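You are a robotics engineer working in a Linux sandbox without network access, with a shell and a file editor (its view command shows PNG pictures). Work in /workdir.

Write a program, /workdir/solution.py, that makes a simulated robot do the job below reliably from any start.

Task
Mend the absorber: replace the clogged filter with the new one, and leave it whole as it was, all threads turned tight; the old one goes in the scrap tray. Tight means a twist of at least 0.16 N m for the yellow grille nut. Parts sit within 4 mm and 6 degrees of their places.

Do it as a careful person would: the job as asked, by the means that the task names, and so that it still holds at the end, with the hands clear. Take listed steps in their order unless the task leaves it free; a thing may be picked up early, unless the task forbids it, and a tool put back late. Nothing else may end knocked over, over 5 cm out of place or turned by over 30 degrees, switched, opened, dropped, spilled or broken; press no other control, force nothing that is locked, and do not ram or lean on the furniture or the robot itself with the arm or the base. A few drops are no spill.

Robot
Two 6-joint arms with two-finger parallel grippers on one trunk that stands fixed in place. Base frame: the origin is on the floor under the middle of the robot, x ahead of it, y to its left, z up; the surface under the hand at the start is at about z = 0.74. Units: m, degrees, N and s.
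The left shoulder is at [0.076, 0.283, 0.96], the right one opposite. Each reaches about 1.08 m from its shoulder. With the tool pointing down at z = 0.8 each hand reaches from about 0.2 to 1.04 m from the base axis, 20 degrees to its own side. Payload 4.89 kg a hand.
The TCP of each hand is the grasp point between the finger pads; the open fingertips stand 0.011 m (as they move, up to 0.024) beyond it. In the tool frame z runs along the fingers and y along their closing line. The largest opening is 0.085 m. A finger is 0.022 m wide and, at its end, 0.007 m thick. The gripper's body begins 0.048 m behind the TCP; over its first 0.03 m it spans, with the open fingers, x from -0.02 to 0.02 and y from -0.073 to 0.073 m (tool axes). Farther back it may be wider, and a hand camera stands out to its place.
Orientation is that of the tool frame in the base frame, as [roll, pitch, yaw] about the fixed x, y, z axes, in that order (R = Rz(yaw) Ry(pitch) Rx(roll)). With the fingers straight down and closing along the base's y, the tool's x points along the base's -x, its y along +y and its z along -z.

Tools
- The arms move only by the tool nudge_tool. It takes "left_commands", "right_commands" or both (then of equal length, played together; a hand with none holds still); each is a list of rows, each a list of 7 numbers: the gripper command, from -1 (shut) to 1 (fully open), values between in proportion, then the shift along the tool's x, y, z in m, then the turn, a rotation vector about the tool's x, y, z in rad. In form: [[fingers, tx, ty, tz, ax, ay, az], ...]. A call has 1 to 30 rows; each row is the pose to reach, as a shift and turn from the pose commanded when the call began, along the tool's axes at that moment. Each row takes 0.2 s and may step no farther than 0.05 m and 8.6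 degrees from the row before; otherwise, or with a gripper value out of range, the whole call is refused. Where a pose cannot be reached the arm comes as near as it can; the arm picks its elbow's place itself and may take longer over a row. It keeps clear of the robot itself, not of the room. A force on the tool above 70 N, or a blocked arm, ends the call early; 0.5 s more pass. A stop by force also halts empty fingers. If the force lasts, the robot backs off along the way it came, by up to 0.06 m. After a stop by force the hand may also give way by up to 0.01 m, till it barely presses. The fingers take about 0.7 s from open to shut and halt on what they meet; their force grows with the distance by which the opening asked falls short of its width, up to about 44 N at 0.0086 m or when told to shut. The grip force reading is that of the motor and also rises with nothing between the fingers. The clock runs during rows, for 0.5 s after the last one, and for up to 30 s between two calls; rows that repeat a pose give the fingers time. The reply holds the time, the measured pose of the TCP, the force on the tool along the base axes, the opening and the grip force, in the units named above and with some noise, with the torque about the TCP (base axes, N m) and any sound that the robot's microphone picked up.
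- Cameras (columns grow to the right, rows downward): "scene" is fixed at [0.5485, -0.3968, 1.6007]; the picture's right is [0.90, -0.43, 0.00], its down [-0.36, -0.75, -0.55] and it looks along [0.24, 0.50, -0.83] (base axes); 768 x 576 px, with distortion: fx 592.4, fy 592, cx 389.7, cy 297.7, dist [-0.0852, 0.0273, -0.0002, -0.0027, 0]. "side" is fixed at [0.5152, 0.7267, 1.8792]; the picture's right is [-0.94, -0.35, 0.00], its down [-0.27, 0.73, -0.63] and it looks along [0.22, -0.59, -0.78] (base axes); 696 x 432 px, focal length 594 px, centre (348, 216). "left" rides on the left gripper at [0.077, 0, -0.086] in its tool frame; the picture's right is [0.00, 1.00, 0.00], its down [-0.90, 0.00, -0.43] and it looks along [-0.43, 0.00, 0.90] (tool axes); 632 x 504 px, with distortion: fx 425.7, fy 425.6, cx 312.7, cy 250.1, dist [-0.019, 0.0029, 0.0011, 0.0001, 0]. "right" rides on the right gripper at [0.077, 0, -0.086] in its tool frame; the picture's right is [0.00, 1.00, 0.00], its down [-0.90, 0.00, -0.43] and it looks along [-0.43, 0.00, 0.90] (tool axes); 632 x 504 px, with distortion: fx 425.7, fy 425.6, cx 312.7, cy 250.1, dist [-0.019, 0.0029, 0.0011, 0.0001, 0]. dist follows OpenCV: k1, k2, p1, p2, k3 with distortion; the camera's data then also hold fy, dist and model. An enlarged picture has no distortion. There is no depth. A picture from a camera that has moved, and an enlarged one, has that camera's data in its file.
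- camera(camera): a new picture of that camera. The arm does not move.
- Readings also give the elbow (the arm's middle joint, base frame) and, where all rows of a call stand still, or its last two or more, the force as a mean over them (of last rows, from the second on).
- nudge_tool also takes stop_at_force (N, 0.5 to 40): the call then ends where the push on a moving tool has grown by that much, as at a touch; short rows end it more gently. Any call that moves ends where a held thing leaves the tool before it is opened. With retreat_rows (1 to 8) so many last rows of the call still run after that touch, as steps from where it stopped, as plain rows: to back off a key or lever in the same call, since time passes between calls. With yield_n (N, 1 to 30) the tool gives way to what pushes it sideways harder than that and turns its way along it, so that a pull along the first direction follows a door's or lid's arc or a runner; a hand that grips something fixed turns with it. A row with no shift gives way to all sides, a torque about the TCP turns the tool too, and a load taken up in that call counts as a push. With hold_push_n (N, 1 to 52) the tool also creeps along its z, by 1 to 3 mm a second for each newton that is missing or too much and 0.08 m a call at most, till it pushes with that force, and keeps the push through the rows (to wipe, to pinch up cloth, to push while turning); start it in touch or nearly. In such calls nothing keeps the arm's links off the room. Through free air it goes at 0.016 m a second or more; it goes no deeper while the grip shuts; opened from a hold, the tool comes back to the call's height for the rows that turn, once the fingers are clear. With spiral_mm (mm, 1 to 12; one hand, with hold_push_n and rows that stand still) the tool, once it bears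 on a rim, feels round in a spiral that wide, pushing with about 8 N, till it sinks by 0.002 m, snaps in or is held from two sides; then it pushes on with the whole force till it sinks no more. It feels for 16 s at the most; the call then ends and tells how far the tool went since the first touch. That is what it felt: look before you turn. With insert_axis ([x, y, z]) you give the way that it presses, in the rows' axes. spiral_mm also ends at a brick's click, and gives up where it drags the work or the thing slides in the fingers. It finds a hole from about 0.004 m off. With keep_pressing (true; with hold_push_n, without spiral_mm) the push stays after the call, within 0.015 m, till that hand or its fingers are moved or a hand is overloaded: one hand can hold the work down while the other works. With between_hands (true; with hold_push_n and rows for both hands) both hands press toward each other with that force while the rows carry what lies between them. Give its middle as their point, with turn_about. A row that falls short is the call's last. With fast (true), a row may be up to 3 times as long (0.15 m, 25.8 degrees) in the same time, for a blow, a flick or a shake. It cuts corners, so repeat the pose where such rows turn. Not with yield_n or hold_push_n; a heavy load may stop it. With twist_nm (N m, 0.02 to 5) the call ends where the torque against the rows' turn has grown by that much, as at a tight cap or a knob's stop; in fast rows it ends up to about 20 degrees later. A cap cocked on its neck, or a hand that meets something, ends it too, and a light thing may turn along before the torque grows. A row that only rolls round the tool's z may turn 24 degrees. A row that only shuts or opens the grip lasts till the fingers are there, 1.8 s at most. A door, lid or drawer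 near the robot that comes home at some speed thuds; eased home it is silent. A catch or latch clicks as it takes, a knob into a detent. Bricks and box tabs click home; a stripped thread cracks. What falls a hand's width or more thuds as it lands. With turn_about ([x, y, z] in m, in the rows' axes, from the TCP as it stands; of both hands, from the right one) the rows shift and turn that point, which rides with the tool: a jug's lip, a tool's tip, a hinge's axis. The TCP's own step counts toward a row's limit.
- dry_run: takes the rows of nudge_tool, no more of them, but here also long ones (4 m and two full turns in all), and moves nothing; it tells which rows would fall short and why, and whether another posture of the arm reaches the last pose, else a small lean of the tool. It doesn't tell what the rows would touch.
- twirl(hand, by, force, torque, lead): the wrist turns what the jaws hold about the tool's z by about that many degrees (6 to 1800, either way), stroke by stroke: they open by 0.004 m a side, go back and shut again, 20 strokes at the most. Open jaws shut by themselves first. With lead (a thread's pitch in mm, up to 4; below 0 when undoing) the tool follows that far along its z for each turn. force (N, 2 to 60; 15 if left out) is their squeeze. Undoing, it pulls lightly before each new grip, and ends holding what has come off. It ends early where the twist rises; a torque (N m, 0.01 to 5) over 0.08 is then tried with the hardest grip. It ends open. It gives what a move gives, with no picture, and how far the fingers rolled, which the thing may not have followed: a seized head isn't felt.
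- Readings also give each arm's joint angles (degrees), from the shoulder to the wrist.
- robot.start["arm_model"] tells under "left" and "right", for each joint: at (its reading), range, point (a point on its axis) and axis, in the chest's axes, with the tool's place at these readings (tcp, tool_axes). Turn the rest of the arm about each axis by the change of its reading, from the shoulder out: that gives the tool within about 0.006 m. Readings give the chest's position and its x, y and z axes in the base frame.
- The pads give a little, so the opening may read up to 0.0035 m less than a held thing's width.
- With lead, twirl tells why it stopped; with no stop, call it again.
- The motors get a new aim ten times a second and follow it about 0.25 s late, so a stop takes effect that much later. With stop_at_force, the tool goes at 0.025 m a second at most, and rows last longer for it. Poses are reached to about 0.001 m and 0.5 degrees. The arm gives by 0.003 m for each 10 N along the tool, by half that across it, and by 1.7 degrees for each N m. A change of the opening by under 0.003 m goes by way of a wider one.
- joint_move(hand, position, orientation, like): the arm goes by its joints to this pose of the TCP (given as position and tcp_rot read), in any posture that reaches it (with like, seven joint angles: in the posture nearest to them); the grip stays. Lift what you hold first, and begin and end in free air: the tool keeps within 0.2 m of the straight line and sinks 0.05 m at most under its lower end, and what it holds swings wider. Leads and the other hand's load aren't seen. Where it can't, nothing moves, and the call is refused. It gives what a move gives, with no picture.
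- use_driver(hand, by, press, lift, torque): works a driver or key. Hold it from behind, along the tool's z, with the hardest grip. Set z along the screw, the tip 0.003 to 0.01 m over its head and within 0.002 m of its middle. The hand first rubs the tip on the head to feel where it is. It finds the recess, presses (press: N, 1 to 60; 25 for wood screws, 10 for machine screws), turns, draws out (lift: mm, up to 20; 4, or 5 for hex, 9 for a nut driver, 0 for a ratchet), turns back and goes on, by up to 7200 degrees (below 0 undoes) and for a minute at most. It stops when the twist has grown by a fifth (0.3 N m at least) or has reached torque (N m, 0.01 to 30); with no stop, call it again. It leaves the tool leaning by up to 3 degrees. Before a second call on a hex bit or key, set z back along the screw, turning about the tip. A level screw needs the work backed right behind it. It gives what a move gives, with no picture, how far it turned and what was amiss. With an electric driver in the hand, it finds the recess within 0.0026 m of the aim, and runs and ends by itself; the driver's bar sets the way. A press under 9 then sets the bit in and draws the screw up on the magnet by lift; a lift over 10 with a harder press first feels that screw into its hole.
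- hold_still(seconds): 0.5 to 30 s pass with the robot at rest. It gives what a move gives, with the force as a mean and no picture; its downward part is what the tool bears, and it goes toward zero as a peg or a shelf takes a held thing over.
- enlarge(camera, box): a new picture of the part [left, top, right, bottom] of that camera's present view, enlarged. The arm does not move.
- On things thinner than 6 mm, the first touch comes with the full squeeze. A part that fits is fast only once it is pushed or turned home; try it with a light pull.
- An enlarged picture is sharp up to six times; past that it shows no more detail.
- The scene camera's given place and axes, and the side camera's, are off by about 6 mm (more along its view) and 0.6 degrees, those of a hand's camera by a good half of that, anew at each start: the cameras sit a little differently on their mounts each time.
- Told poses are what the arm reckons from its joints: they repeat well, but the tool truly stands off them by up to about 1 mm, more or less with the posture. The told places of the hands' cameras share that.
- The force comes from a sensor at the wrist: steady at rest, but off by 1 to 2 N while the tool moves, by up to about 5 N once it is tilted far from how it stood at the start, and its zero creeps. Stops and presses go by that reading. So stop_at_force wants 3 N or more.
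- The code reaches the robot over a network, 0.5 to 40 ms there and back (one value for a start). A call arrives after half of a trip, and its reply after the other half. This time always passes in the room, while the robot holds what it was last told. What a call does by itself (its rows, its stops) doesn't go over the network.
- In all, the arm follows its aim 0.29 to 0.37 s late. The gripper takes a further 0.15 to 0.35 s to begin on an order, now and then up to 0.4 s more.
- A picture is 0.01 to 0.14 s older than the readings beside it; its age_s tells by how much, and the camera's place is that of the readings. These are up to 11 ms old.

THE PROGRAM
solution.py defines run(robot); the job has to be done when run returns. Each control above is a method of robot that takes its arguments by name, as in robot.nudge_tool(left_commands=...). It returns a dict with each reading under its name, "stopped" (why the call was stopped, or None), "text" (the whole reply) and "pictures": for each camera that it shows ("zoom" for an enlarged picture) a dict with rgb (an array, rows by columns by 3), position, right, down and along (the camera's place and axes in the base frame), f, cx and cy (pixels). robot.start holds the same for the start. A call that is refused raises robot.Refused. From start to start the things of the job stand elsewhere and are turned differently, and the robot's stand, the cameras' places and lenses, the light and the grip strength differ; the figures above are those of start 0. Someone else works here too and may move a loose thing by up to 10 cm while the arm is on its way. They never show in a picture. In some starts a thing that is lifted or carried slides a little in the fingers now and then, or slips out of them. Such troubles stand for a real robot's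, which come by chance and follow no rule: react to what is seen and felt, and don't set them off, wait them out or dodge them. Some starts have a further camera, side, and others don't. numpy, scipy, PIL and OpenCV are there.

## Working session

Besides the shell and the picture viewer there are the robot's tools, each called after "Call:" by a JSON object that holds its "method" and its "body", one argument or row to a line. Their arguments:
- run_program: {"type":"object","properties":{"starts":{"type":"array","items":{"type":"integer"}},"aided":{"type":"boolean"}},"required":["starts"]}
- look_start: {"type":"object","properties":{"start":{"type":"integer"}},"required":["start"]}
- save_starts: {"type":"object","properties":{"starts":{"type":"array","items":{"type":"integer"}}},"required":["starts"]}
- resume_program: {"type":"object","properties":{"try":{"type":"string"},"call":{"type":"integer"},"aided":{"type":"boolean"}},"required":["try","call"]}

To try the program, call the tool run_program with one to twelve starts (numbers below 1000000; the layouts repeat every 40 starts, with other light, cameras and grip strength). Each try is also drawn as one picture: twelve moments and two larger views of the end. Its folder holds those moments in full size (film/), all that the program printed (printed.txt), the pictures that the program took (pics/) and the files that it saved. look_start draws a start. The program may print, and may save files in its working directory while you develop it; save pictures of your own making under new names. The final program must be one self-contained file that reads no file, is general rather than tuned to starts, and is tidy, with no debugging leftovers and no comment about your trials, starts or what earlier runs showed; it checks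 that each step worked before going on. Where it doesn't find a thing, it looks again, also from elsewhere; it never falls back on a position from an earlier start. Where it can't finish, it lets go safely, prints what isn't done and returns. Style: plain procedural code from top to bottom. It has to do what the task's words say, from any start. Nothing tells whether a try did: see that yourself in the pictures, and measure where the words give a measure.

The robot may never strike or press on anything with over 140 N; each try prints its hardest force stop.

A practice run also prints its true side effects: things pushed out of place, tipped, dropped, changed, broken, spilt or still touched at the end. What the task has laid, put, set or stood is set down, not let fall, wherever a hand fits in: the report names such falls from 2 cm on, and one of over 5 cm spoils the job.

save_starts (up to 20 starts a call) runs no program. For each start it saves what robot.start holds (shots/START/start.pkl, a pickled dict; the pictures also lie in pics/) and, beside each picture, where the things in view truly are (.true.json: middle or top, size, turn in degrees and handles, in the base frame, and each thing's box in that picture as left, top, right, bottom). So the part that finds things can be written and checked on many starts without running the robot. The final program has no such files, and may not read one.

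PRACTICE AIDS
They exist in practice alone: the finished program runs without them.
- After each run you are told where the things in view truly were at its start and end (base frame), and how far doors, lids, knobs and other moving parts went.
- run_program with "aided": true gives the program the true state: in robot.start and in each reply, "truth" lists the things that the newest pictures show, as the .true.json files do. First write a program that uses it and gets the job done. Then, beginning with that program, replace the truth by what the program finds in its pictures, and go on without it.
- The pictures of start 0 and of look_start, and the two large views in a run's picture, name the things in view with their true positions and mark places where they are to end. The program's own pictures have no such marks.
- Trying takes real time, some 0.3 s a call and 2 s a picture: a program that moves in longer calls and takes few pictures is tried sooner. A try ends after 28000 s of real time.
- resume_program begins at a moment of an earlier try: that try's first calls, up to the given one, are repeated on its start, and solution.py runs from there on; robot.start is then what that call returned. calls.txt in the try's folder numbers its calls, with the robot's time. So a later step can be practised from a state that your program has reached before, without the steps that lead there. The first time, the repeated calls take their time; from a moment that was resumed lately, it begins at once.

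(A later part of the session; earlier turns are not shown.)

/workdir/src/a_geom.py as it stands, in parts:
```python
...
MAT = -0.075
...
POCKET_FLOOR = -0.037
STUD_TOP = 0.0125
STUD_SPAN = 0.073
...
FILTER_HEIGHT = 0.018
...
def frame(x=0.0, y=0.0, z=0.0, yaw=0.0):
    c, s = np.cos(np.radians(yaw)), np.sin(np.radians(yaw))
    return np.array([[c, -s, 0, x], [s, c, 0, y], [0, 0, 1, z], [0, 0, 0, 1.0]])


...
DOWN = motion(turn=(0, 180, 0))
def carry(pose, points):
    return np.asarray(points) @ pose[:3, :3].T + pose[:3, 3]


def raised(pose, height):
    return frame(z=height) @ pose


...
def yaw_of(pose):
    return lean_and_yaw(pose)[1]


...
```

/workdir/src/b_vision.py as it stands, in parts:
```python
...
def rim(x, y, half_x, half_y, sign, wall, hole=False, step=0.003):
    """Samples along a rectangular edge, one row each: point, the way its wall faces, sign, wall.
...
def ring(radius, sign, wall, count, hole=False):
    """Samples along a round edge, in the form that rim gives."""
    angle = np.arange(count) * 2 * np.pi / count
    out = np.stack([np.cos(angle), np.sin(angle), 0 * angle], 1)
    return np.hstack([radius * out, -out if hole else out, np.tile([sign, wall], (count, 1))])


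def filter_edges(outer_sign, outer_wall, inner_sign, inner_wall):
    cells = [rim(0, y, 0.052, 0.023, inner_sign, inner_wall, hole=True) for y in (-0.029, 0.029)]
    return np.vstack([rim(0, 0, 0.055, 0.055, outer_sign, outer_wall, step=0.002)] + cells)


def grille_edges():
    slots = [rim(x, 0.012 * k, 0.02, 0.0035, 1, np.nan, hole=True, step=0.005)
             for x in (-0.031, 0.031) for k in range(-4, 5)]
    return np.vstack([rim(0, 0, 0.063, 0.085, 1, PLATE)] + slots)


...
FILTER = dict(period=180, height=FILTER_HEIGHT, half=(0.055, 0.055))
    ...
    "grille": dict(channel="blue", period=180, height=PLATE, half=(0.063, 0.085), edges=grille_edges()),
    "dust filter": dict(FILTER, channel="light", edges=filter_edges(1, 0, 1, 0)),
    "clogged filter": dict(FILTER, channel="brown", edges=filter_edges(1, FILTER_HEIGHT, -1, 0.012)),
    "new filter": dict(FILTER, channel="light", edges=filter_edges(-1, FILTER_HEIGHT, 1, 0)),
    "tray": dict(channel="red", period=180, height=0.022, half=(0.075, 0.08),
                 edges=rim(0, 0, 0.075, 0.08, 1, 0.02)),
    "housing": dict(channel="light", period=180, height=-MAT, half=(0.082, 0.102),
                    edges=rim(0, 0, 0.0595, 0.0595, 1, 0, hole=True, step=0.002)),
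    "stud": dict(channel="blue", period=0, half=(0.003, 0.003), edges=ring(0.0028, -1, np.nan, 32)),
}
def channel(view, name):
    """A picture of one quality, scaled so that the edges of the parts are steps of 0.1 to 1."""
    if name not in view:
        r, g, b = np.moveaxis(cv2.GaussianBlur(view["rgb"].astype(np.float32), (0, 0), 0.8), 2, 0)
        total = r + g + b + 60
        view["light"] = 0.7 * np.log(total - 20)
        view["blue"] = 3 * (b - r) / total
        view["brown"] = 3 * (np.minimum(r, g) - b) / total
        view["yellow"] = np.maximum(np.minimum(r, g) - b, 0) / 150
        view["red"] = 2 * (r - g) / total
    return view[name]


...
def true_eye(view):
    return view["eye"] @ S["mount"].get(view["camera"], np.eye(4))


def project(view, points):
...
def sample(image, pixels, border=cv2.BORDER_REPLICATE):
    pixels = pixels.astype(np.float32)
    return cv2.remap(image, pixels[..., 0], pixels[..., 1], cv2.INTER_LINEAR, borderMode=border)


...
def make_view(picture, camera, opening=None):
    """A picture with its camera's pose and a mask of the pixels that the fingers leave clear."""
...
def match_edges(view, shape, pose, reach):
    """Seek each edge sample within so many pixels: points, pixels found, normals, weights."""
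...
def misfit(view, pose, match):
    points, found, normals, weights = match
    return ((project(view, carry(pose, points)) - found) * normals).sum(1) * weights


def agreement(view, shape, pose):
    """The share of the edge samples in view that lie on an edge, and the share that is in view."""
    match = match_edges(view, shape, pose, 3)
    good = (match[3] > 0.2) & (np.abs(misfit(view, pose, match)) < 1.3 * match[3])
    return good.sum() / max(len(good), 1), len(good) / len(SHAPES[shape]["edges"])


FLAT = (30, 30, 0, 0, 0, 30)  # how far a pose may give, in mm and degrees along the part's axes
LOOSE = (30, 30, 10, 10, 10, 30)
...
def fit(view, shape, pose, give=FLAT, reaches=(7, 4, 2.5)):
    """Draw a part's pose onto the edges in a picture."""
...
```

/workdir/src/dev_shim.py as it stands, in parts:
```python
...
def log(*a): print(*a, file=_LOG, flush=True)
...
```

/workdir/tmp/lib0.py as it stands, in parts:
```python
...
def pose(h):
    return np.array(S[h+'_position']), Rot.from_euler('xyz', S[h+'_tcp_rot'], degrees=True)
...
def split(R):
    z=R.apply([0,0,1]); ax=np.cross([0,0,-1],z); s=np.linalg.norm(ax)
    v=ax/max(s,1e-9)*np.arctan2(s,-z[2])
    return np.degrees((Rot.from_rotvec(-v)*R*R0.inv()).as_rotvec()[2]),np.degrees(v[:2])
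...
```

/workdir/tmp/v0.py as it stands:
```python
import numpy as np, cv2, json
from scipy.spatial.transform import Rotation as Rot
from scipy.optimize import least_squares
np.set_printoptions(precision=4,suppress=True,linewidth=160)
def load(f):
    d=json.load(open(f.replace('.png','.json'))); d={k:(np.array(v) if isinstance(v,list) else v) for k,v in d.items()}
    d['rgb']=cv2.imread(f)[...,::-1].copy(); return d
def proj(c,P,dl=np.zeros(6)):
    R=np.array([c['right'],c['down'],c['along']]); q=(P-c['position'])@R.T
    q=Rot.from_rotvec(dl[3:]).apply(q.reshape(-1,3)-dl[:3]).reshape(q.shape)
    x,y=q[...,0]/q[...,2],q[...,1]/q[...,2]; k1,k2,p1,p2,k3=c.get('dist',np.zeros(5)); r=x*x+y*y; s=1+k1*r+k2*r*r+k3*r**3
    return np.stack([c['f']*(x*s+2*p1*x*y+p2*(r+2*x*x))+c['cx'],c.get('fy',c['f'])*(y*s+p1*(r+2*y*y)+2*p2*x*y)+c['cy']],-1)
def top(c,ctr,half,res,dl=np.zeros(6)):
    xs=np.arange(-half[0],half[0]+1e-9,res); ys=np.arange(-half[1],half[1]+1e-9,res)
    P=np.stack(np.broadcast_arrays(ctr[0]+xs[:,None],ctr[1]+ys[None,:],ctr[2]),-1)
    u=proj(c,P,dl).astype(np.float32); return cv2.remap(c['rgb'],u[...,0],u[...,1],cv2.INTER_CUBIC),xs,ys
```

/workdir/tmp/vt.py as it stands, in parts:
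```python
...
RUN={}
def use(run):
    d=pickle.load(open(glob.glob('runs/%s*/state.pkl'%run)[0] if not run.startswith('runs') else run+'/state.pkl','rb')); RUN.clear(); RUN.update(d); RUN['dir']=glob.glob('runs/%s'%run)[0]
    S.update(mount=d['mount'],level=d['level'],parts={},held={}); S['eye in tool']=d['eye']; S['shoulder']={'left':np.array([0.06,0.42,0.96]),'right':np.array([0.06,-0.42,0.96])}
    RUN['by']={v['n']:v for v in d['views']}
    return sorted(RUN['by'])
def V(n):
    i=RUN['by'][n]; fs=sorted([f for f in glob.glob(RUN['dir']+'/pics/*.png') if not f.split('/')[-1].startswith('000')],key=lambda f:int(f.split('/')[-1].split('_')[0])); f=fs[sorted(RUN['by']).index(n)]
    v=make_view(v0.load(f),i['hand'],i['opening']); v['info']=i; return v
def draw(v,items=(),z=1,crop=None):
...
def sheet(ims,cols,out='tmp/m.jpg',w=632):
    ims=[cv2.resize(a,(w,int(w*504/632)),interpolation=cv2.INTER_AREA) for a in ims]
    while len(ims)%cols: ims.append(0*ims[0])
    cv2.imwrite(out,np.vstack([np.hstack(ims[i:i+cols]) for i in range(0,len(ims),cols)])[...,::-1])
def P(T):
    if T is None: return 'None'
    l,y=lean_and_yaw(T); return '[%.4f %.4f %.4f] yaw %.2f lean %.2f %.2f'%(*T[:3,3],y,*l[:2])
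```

View /workdir/tmp/m.jpg

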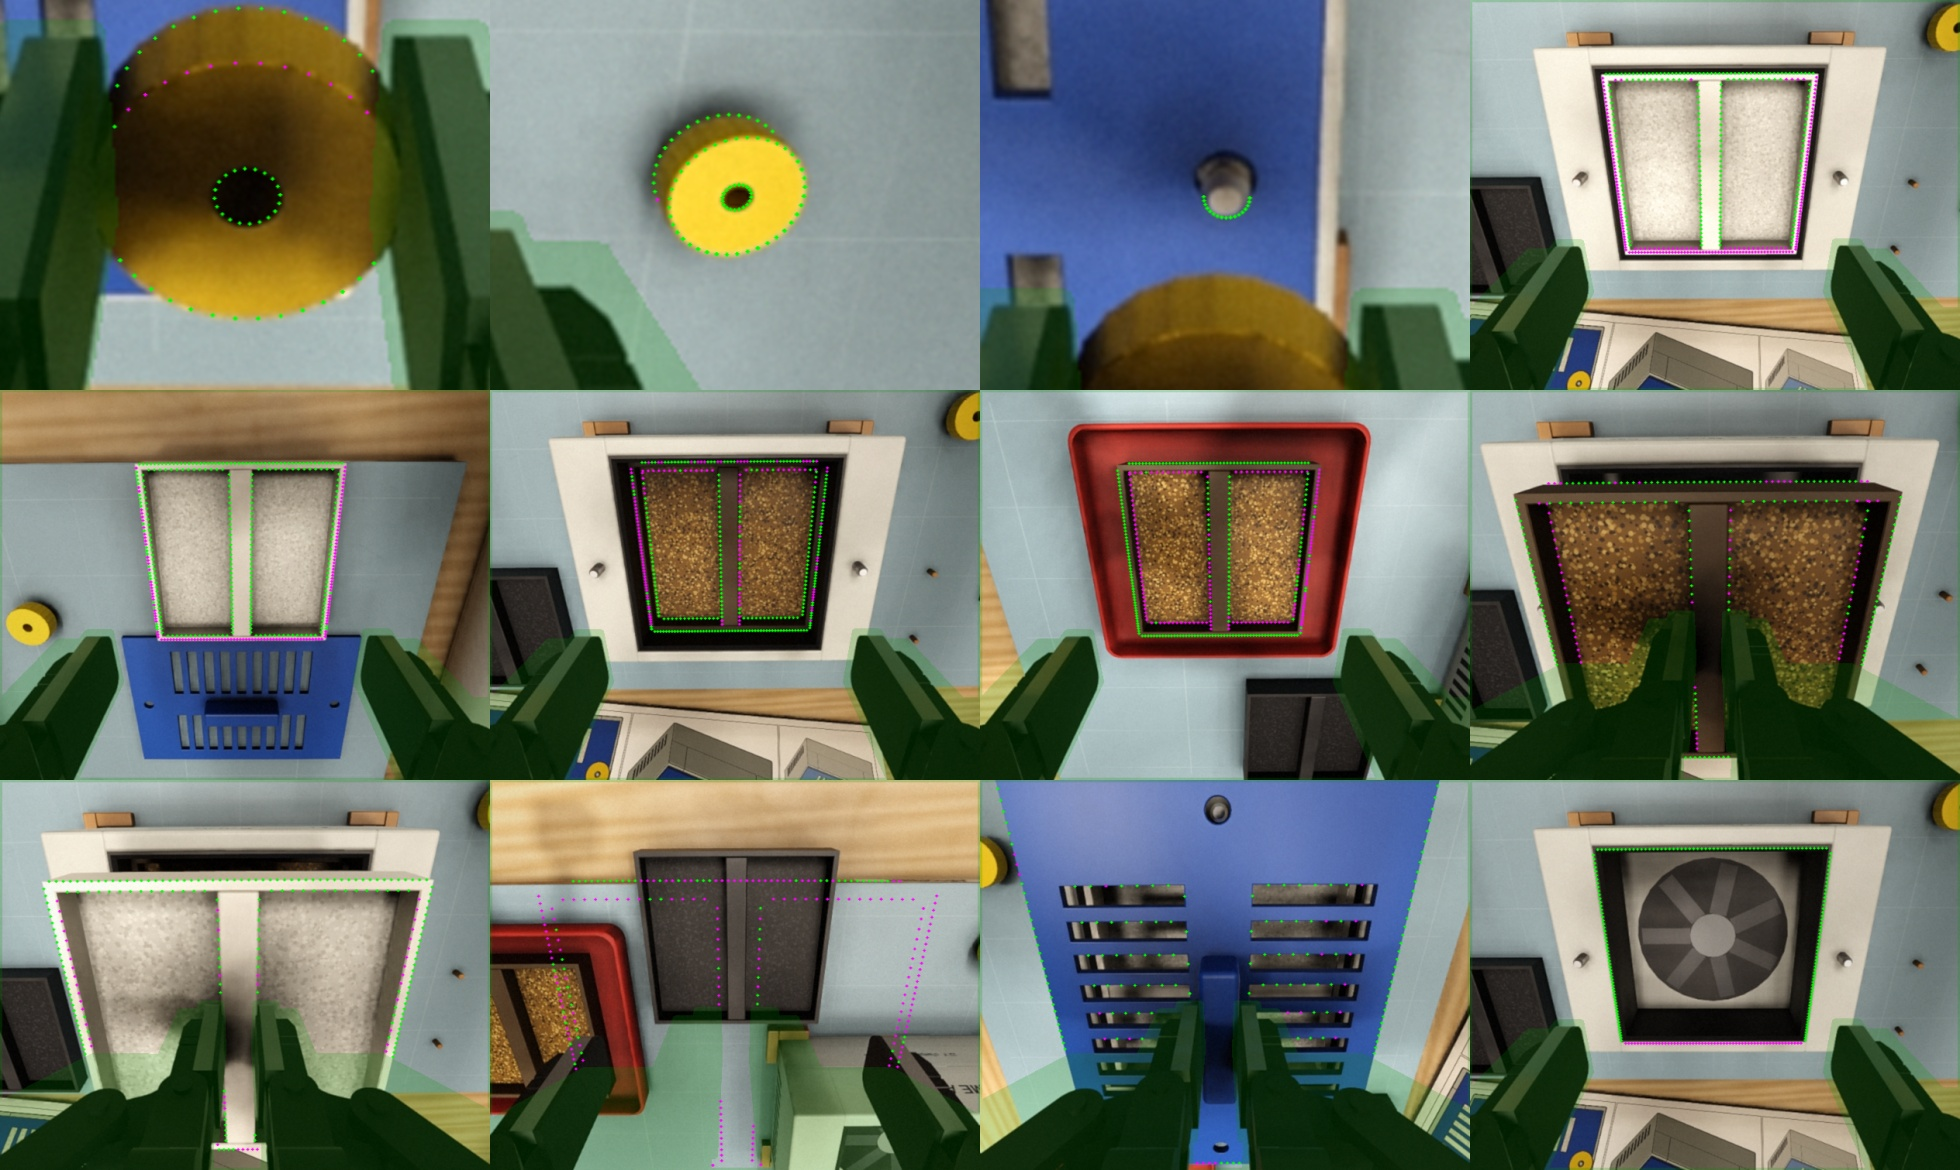

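```bash
cd /workdir; cat > tmp/t3.py <<'EOF'
exec(open('tmp/vt.py').read())
ns=use('015_start0')
def old(f,w): return make_view(v0.load('runs/'+f),f.split('_')[-1][:-4],w)
def ch2(view,name):
    if name not in view:
        r,g,b=np.moveaxis(cv2.GaussianBlur(view["rgb"].astype(np.float32),(0,0),0.8),2,0)
        total=r+g+b+60; m=cv2.GaussianBlur(total,(0,0),8)
        view['light']=0.7*total/m
        view['blue']=3*(b-r)/total; view['red']=2*(r-g)/total
        view['brown']=3*(np.minimum(r,g)-b)/total
        view['yellow']=np.maximum(np.minimum(r,g)-b,0)/150
    return view[name]
def groups(v,s,q):
    pts,found,nrm,w=match_edges(v,s,q,4); res=-((project(v,carry(q,pts))-found)*nrm).sum(1)
    out={}
    for p,r,k in zip(pts,res,w):
        ax=0 if any(abs(abs(p[0])-c)<1e-6 for c in (0.055,0.052,0.0595,0.063,0.011,0.051)) else 1
        key=('x','y')[ax]+'%+.0f'%(p[ax]*1000)
        if s=='grille' and abs(p[ax])<0.06: key='slot'+'xy'[ax]
        if k>0.2: out.setdefault(key,[]).append(r)
    return ' '.join('%s:%.1f'%(k,np.median(x)) for k,x in sorted(out.items()) if len(x)>3)
for c in (channel,ch2):
  channel=c; print(c.__name__)
  for f,w,s,p in [('009_start0/pics/145_left.png',0.085,'dust filter',(0.82,0.12,0.826)),('010_start0/pics/174_left.png',0.085,'dust filter',(0.695,0.42,0.77)),
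   ('009_start0/pics/163_left.png',0.012,'dust filter',None),
   ('010_start0/pics/177_left.png',0.085,'clogged filter',(0.82,0.12,0.808)),('010_start0/pics/197_left.png',0.085,'clogged filter',(0.738,-0.15,0.774)),
   ('010_start0/pics/205_right.png',0.085,'new filter',(0.905,-0.075,0.77)),('010_start0/pics/220_right.png',0.085,'new filter',(0.675,0,0.77)),('010_start0/pics/215_right.png',0.012,'new filter',None),
   ('010_start0/pics/199_left.png',0.085,'housing',(0.82,0.12,0.827)),('009_start0/pics/145_left.png',0.085,'housing',(0.82,0.12,0.827)),('009_start0/pics/125_left.png',0.0428,'grille',(0.82,0.12,0.831))]:
    v=old(f,w); Hd=v['tool']@DOWN
    g=frame(*p) if p else raised(frame(*Hd[:3,3],yaw_of(Hd)),-0.0125)
    q=fit(v,s,g,FLAT if p else LOOSE,(12,7,4,2.5)); q2=fit(v,s,q,LOOSE); print(s[:7],P(q2),np.round(agreement(v,s,q),2)[0],groups(v,s,q))
EOF
python3 tmp/t3.py
```

```text
channel
dust fi [0.8182 0.1205 0.8292] yaw 0.29 lean -0.04 -0.40 0.52 x+52:-2.0 x+55:3.9 x-52:1.1 x-55:0.3 y+52:-0.7 y+55:2.5 y+6:-0.4 y-52:-0.6 y-55:2.3 y-6:-0.7
dust fi [0.6933 0.4210 0.7718] yaw 0.20 lean -0.12 -0.36 0.66 x+52:-0.6 x+55:2.2 x-52:0.3 x-55:0.6 y+52:-0.5 y+55:1.5 y+6:-0.4 y-52:-0.4 y-55:1.3 y-6:-0.5
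dust fi [0.8172 0.1208 0.8892] yaw 0.21 lean -0.13 -0.67 0.81 x+55:0.3 x-52:-0.2 x-55:-0.0 y+52:1.4 y+55:0.1 y+6:-1.1 y-52:1.5 y-55:0.1 y-6:-0.5
clogged [0.8180 0.1201 0.8123] yaw 0.27 lean -0.12 -0.23 0.67 x+52:-0.1 x+55:0.1 x-52:1.7 x-55:0.5 y+52:0.4 y+55:1.0 y+6:2.9 y-52:0.7 y-55:-2.7 y-6:-0.5
clogged [0.7384 -0.1489 0.7754] yaw 0.21 lean -0.25 -0.46 0.58 x+52:1.7 x+55:0.6 x-52:2.4 x-55:0.3 y+52:2.5 y+55:1.5 y+6:0.5 y-52:2.2 y-55:0.3 y-6:1.2
new fil [0.9047 -0.0745 0.7702] yaw 0.33 lean 0.07 -0.01 0.95 x+52:-0.0 x+55:-0.0 x-52:-0.8 x-55:0.2 y+52:-0.2 y+55:-0.0 y+6:-1.5 y-52:-0.2 y-55:-0.1 y-6:-0.6
new fil [0.6747 0.0001 0.7625] yaw -0.53 lean -1.21 -3.07 0.88 x+52:-0.3 x+55:-0.3 x-52:-0.6 x-55:-0.0 y+52:-0.3 y+55:-0.4 y+6:-1.6 y-52:-0.4 y-55:-0.5 y-6:-1.1
new fil [0.6741 -0.0008 0.8689] yaw 0.22 lean 0.13 -0.33 0.78 x+55:0.4 x-52:-1.6 x-55:0.2 y+52:-0.8 y+55:0.1 y+6:-2.7 y-52:0.5 y-55:-0.4 y-6:-1.0
housing [0.8207 0.1216 0.8262] yaw 0.33 lean 0.12 1.52 0.75 x+60:3.3 x-60:0.0 y+60:0.3 y-60:0.3
housing [0.8205 0.1206 0.8267] yaw 0.28 lean -0.07 1.34 0.75 x+60:2.3 x-60:0.1 y+60:-0.0 y-60:-0.0
grille [0.8191 0.1205 0.8313] yaw 0.23 lean -0.09 0.16 0.94 slotx:0.9 sloty:0.3 x+63:-0.0 x-63:0.1 y+85:0.3 y-85:0.5
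ch2
dust fi [0.8186 0.1205 0.8282] yaw 0.30 lean 0.01 -0.25 0.52 x+52:-1.7 x+55:2.7 x-52:0.1 x-55:0.2 y+52:-1.6 y+55:2.3 y+6:-0.0 y-52:-0.4 y-55:1.1 y-6:-1.4
dust fi [0.6933 0.4210 0.7716] yaw 0.21 lean 0.08 -0.18 0.7 x+52:-1.0 x+55:1.8 x-52:0.0 x-55:0.3 y+52:-1.2 y+55:1.6 y+6:-0.3 y-52:-0.4 y-55:0.8 y-6:-1.0
dust fi [0.8172 0.1209 0.8891] yaw 0.17 lean -0.40 -0.62 0.89 x+55:-0.0 x-52:-0.5 x-55:-0.1 y+52:1.0 y+55:0.1 y+6:-1.8 y-52:1.1 y-55:0.1 y-6:-0.1
clogged [0.8180 0.1201 0.8123] yaw 0.27 lean -0.12 -0.23 0.67 x+52:-0.1 x+55:0.1 x-52:1.7 x-55:0.5 y+52:0.4 y+55:1.0 y+6:2.9 y-52:0.7 y-55:-2.7 y-6:-0.5
clogged [0.7384 -0.1489 0.7754] yaw 0.21 lean -0.25 -0.46 0.58 x+52:1.7 x+55:0.6 x-52:2.4 x-55:0.3 y+52:2.5 y+55:1.5 y+6:0.5 y-52:2.2 y-55:0.3 y-6:1.2
new fil [0.9045 -0.0745 0.7706] yaw 0.33 lean 0.09 -0.16 0.93 x+52:-0.5 x+55:-0.2 x-52:-1.0 x-55:-0.1 y+52:-0.6 y+55:-0.2 y+6:-1.6 y-52:-0.6 y-55:-0.3 y-6:-1.0
new fil [0.6740 0.0003 0.7710] yaw 0.33 lean 0.35 -0.22 0.86 x+52:-0.8 x+55:-0.4 x-52:-0.9 x-55:-0.1 y+52:-0.6 y+55:-0.2 y+6:-2.0 y-52:-1.2 y-55:-1.0 y-6:-1.0
new fil [0.6740 -0.0003 0.8691] yaw 0.12 lean -0.84 -0.42 0.78 x+55:0.5 x-52:-1.5 x-55:0.2 y+52:-0.8 y+55:0.2 y+6:-2.0 y-52:0.3 y-55:-0.3 y-6:0.0
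housing [0.8206 0.1216 0.8268] yaw 0.35 lean 0.12 1.25 0.75 x+60:2.1 x-60:0.1 y+60:-0.2 y-60:-0.2
housing [0.8204 0.1205 0.8272] yaw 0.33 lean 0.20 1.13 0.83 x+60:1.3 x-60:0.2 y+60:-0.5 y-60:-0.5
grille [0.8191 0.1205 0.8313] yaw 0.23 lean -0.09 0.16 0.94 slotx:0.9 sloty:0.3 x+63:-0.0 x-63:0.1 y+85:0.3 y-85:0.5
```

```bash
cd /workdir; python3 - <<'EOF'
import json
for t in json.load(open('shots/0/pics/000_scene.true.json'))['things']: print(t['name'],t.get('size'))
EOF
cat > tmp/t4.py <<'EOF'
exec(open('tmp/vt.py').read())
ns=use('015_start0')
def old(f,w): return make_view(v0.load('runs/'+f),f.split('_')[-1][:-4],w)
ims=[]
for f,s,p in [('009_start0/pics/145_left.png','dust filter',(0.8192,0.1206,0.826)),('010_start0/pics/199_left.png','housing',(0.8200,0.1216,0.827)),('010_start0/pics/174_left.png','dust filter',(0.6938,0.421,0.77))]:
    v=old(f,0.085); q=frame(*p,0.3); im=draw(v,[(s,q)],6)
    for c in ((-0.055,0.055,0),(0.055,0.045,0)):
        u=(project(v,carry(q,c))*6).astype(int); ims.append(im[u[1]-150:u[1]+150,u[0]-188:u[0]+188])
sheet(ims[::2]+ims[1::2],3,w=440)
EOF
python3 tmp/t4.py
```

```text
new filter [0.11, 0.11, 0.018]
white dust filter [0.11, 0.11, 0.018]
blue grille [0.17, 0.126, 0.02]
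yellow grille nut [0.028, 0.028, 0.016]
yellow grille nut [0.028, 0.028, 0.016]
scrap tray [0.152, 0.142]
scrap tray [0.16, 0.15, 0.022]
```

View /workdir/tmp/m.jpg

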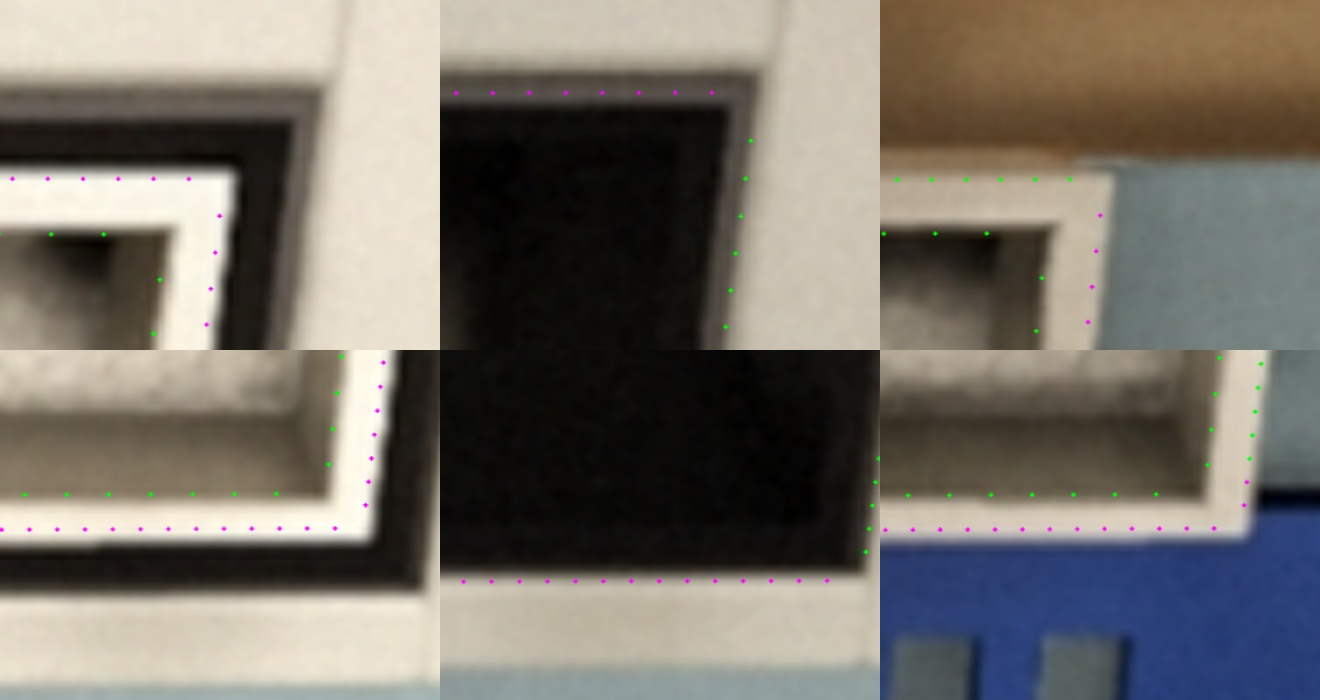

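```bash
cd /workdir; python3 - <<'EOF'
s=open('src/b_vision.py').read()
s=s.replace('''        view["light"] = 0.7 * np.log(total - 20)
''','''        view["white"] = 1.5 * total / np.percentile(total, 90)
        view["black"] = 0.7 * np.log(total - 20)
''')
s=s.replace('"dust filter": dict(FILTER, channel="light"','"dust filter": dict(FILTER, channel="white"')
s=s.replace('"new filter": dict(FILTER, channel="light"','"new filter": dict(FILTER, channel="black"')
s=s.replace('"housing": dict(channel="light"','"housing": dict(channel="white"')
s=s.replace('''    match = match_edges(view, shape, pose, 3)
    good = (match[3] > 0.2) & (np.abs(misfit(view, pose, match)) < 1.3 * match[3])
''','''    slack = 0.9 + 0.0003 * view["f"] / np.linalg.norm(pose[:3, 3] - view["eye"][:3, 3])
    match = match_edges(view, shape, pose, slack + 2)
    good = (match[3] > 0.2) & (np.abs(misfit(view, pose, match)) < slack * match[3])
''')
s=s.replace('FLAT = (30, 30, 0, 0, 0, 30)','FLAT = (30, 30, 0.2, 0, 0, 30)')
open('src/b_vision.py','w').write(s)
s=open('tmp/t3.py').read()
s=s.replace('for c in (channel,ch2):','for c in (channel,):').replace("('009_start0/pics/145_left.png',0.085,'housing',(0.82,0.12,0.827))","('009_start0/pics/145_left.png',0.085,'housing',(0.82,0.12,0.827)),('010_start0/pics/177_left.png',0.085,'housing',(0.82,0.12,0.827)),('010_start0/pics/201_left.png',0.085,'housing',(0.82,0.12,0.827)),('009_start0/pics/147_left.png',0.085,'housing',(0.82,0.12,0.827))")
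s=s.replace("print(s[:7],P(q2)","print(s[:7],P(q)[:23],P(q2)")
open('tmp/t3.py','w').write(s)
EOF
python3 tmp/t3.py
```

```text
channel
dust fi [0.8186 0.1205 0.8283]  [0.8186 0.1205 0.8281] yaw 0.30 lean 0.07 -0.28 1.0 x+52:0.4 x+55:0.4 x-52:0.1 x-55:0.1 y+52:0.4 y+55:0.1 y+6:-0.9 y-52:0.5 y-55:0.2 y-6:-0.9
dust fi [0.6933 0.4210 0.7717]  [0.6933 0.4210 0.7716] yaw 0.22 lean 0.08 -0.16 1.0 x+52:0.5 x+55:0.2 x-52:0.2 x-55:0.1 y+52:0.3 y+55:0.1 y+6:-0.8 y-52:0.2 y-55:0.1 y-6:-0.7
dust fi [0.8172 0.1210 0.8891]  [0.8172 0.1210 0.8891] yaw 0.17 lean -0.47 -0.61 0.96 x+55:-0.1 x-52:-0.5 x-55:-0.1 y+52:1.0 y+55:0.1 y+6:-2.1 y-52:1.0 y-55:0.2 y-6:-0.3
clogged [0.8181 0.1200 0.8124]  [0.8180 0.1201 0.8123] yaw 0.26 lean -0.14 -0.22 0.73 x+52:0.1 x+55:-0.1 x-52:-0.2 x-55:-1.6 y+52:0.0 y+55:0.3 y+6:1.3 y-52:0.2 y-55:0.1 y-6:1.8
clogged [0.7385 -0.1490 0.7755] [0.7383 -0.1489 0.7754] yaw 0.21 lean -0.19 -0.54 0.79 x+52:0.9 x+55:-0.4 x-52:1.9 x-55:-0.3 y+52:1.5 y+55:0.0 y+6:1.1 y-52:2.0 y-55:-0.0 y-6:0.9
new fil [0.9057 -0.0759 0.7650] [0.9057 -0.0750 0.7656] yaw 0.21 lean -3.30 -0.65 0.69 x+52:-3.7 x+55:0.0 x-52:-0.4 x-55:0.2 y+52:-2.1 y+55:0.0 y+6:1.9 y-52:-0.1 y-55:-0.1 y-6:-3.4
new fil [0.6747 -0.0011 0.7654] [0.6746 -0.0000 0.7662] yaw 0.18 lean -4.10 -0.46 0.7 x+52:1.6 x+55:0.0 x-52:-0.1 x-55:0.1 y+55:0.1 y+6:1.9 y-52:0.1 y-55:-0.2 y-6:-4.0
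new fil [0.6741 -0.0008 0.8689] [0.6741 -0.0008 0.8689] yaw 0.22 lean 0.13 -0.33 0.87 x+55:0.4 x-52:-1.6 x-55:0.2 y+52:-0.8 y+55:0.1 y+6:-2.7 y-52:0.5 y-55:-0.4 y-6:-1.0
housing [0.8189 0.1216 0.8276]  [0.8188 0.1215 0.8275] yaw 0.34 lean 0.06 -0.20 1.0 x+60:-0.1 x-60:-0.2 y+60:0.1 y-60:0.1
housing [0.8186 0.1206 0.8281]  [0.8186 0.1205 0.8280] yaw 0.32 lean 0.06 -0.40 1.0 x+60:-0.3 x-60:-0.3 y+60:0.2 y-60:0.2
housing [0.8187 0.1202 0.8277]  [0.8187 0.1202 0.8275] yaw 0.27 lean 0.06 -0.32 1.0 x+60:-0.3 x-60:-0.2 y+60:0.2 y-60:0.2
housing [0.8192 0.1217 0.8275]  [0.8191 0.1217 0.8275] yaw 0.26 lean -0.02 -0.17 1.0 x+60:0.1 x-60:0.1 y+60:-0.0 y-60:-0.1
housing [0.8189 0.1214 0.8277]  [0.8189 0.1214 0.8277] yaw 0.27 lean -0.05 0.05 1.0 x+60:0.1 x-60:0.1 y+60:-0.1 y-60:-0.1
grille [0.8191 0.1205 0.8313]  [0.8191 0.1205 0.8313] yaw 0.23 lean -0.09 0.15 0.98 slotx:0.9 sloty:0.2 x+63:-0.4 x-63:0.0 y+85:-0.0 y-85:0.1
```

```bash
cd /workdir; python3 - <<'EOF'
s=open('src/b_vision.py').read()
s=s.replace('FLAT = (30, 30, 0.2, 0, 0, 30)','FLAT = (30, 30, 0, 0, 0, 30)')
old=s[s.index('def filter_edges('):s.index('def grille_edges')]
s=s.replace(old,'''def filter_edges(half, outer_sign, outer_wall, inner_sign, inner_wall):
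    cells = [rim(0, y, 0.0521, 0.0232, inner_sign, inner_wall, hole=True) for y in (-0.0289, 0.0289)]
    return np.vstack([rim(0, 0, half, half, outer_sign, outer_wall, step=0.002)] + cells)


''')
s=s.replace('filter_edges(1, 0, 1, 0)','filter_edges(0.0555, 1, 0, 1, 0)').replace('filter_edges(1, FILTER_HEIGHT, -1, 0.012)','filter_edges(0.0554, 1, FILTER_HEIGHT, -1, 0.011)').replace('filter_edges(-1, FILTER_HEIGHT, 1, 0)','filter_edges(0.055, -1, FILTER_HEIGHT, 1, 0)')
s=s.replace('rim(0, 0, 0.0595, 0.0595, 1, 0, hole=True, step=0.002)','rim(0, 0, 0.0597, 0.0597, 1, 0, hole=True, step=0.002)')
open('src/b_vision.py','w').write(s)
EOF
ls runs/011_start0/pics | grep png | tr '\n' ' '
cat > tmp/t4.py <<'EOF'
exec(open('tmp/vt.py').read())
ns=use('015_start0')
def old(f,w): return make_view(v0.load('runs/'+f),f.split('_')[-1][:-4],w)
ims=[]
for f,w in [('009_start0/pics/125_left.png',0.0428),('009_start0/pics/127_left.png',0.03),('009_start0/pics/129_left.png',0.03),('006_start0/pics/034_left.png',0.0275),('006_start0/pics/038_left.png',0.0275)]:
    v=old(f,w); g=fit(v,'grille',frame(0.8192,0.1208,0.831),FLAT); print(f,P(g),np.round(agreement(v,'grille',g),2))
    for y in (-0.073,0.073):
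        o=g@frame(0,y,0.0085); q=fit(v,'stud',o,FLAT,(10,5,3)); a=agreement(v,'stud',q)
        if a[1]>0.3:
            d=(o[:3,3]-true_eye(v)[:3,3]); u=d[:2]/np.linalg.norm(d[:2]); e=(q[:2,3]-o[:2,3])*1000
            print('   ang %.0f along %.2f across %.2f'%(np.degrees(np.arctan2(np.hypot(*d[:2]),-d[2])),e@u,np.cross(u,e)),np.round(a,2)); ims.append(draw(v,[('stud',q)],8,30))
sheet(ims,4,w=330)
EOF
python3 tmp/t4.py 2>&1 | grep -v Deprec
```

```text
225_side.png 231_left.png 235_left.png 237_left.png 248_left.png 251_left.png 256_left.png 260_left.png 262_left.png 265_left.png 271_left.png 275_left.png 277_left.png 287_left.png 290_left.png 296_left.png 299_left.png 301_left.png   print('   ang %.0f along %.2f across %.2f'%(np.degrees(np.arctan2(np.hypot(*d[:2]),-d[2])),e@u,np.cross(u,e)),np.round(a,2)); ims.append(draw(v,[('stud',q)],8,30))
009_start0/pics/125_left.png [0.8191 0.1205 0.8310] yaw 0.24 lean 0.00 0.00 [0.97 0.58]
   ang 32 along -1.21 across -0.18 [1.  0.5]
   ang 32 along -1.23 across 0.22 [1.   0.53]
009_start0/pics/127_left.png [0.8192 0.1209 0.8310] yaw 0.27 lean 0.00 0.00 [0.96 0.46]
   ang 45 along -1.63 across 0.13 [1.  0.5]
   ang 1 along 0.28 across -0.85 [1.   0.78]
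009_start0/pics/129_left.png [0.8190 0.1211 0.8310] yaw 0.43 lean 0.00 0.00 [0.86 0.35]
   ang 55 along -2.74 across -0.15 [1.  0.5]
   ang 1 along 0.25 across -0.99 [0.86 0.88]
006_start0/pics/034_left.png [0.8193 0.1206 0.8310] yaw 0.14 lean 0.00 0.00 [0.81 0.44]
   ang 26 along -1.42 across 0.45 [1.  0.5]
006_start0/pics/038_left.png [0.8192 0.1196 0.8310] yaw 0.13 lean 0.00 0.00 [0.81 0.16]
   ang 39 along -2.27 across 0.52 [1.  0.5]
```

View /workdir/tmp/m.jpg

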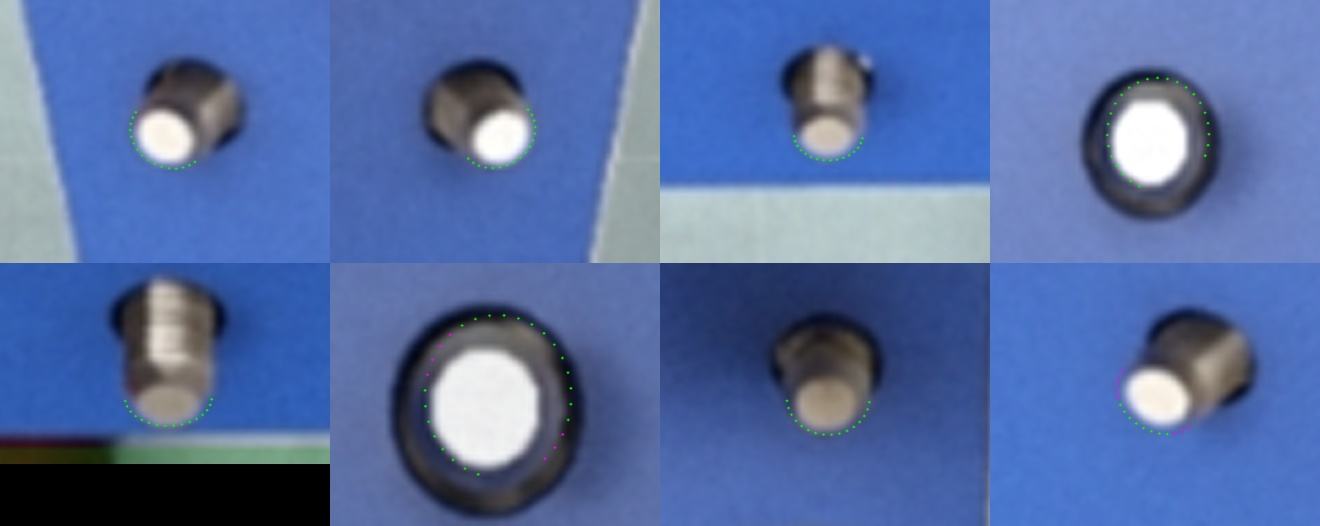

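```bash
cd /workdir; python3 - <<'EOF'
s=open('src/b_vision.py').read()
s=s.replace('''"stud": dict(channel="blue", period=0, half=(0.003, 0.003), edges=ring(0.0028, -1, np.nan, 32)),''','''"stud": dict(channel="steel", period=0, half=(0.003, 0.003), edges=ring(0.002, 1, 0, 24)),''')
s=s.replace('''        view["black"] =''','''        view["steel"] = r / (np.percentile(r, 90) + 1)
        view["black"] =''')
s=s.replace('''    "tray": dict(channel="red", period=180, height=0.022, half=(0.075, 0.08),
''','''    "tray": dict(channel="red", period=180, height=0.022, half=(0.075, 0.08), hollow=0.067,
''')
s=s.replace('''height=-MAT, half=(0.082, 0.102),
''','''height=-MAT, half=(0.068, 0.088), hollow=0.05,
''')
open('src/b_vision.py','w').write(s)
s=open('src/a_geom.py').read()
s=s.replace('STUD_TOP = 0.0125','STUD_TOP = 0.012')
open('src/a_geom.py','w').write(s)
s=open('tmp/t4.py').read().replace('0.0085','0.008').replace('np.cross(u,e)','u[0]*e[1]-u[1]*e[0]')
open('tmp/t4.py','w').write(s)
EOF
python3 tmp/t4.py
cat > tmp/t5.py <<'EOF'
exec(open('tmp/vt.py').read())
ims=[]
for r in ('015_start0','015_start21','015_start29','015_start31'):
    ns=use(r); H=RUN['parts']['housing']
    xs,ys=np.arange(-0.3,0.3,0.002),np.arange(-0.5,0.5,0.002)
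    plane=carry(H,np.stack(np.broadcast_arrays(xs[:,None],ys[None,:],MAT),-1))
    for n in (ns[-3],ns[-6]):
        v=V(n); px=project(v,plane); clear=sample(v['clear'],px,cv2.BORDER_CONSTANT)>0.99
        b=sample(channel(v,'blue'),px); near=clear&(np.abs(xs)[:,None]<0.16)&(np.abs(ys)[None,:]<0.4)
        ref=np.median(b[near]); k=sample(channel(v,'black'),px); kref=np.median(k[near])
        bare=clear&(np.abs(b-ref)<0.1)&(np.abs(k-kref)<0.45)
        im=sample(v['rgb'],px); im[bare]=im[bare]*0.5+[0,120,0]; im[~clear]=0; ims.append(im); print(ref)
cv2.imwrite('tmp/m.jpg',np.vstack([np.hstack(ims[i:i+4]) for i in (0,4)])[...,::-1])
EOF
python3 tmp/t5.py
```

```text
009_start0/pics/125_left.png [0.8191 0.1205 0.8310] yaw 0.24 lean 0.00 0.00 [0.97 0.58]
   ang 32 along -0.57 across -0.22 [1. 1.]
   ang 32 along -0.49 across 0.24 [1. 1.]
009_start0/pics/127_left.png [0.8192 0.1209 0.8310] yaw 0.27 lean 0.00 0.00 [0.96 0.46]
   ang 45 along -0.80 across 0.02 [1. 1.]
   ang 1 along 0.25 across -0.22 [1. 1.]
009_start0/pics/129_left.png [0.8190 0.1211 0.8310] yaw 0.43 lean 0.00 0.00 [0.86 0.35]
   ang 55 along -1.25 across -0.17 [1. 1.]
   ang 1 along 0.16 across -0.37 [1. 1.]
006_start0/pics/034_left.png [0.8193 0.1206 0.8310] yaw 0.14 lean 0.00 0.00 [0.81 0.44]
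   ang 26 along -0.64 across 0.32 [1. 1.]
006_start0/pics/038_left.png [0.8192 0.1196 0.8310] yaw 0.13 lean 0.00 0.00 [0.81 0.16]
   ang 39 along -1.87 across 0.48 [1. 1.]
0.06843474
0.046388503
0.07399102
0.11500196
0.066416726
0.0981033
0.06579289
0.024409324
```

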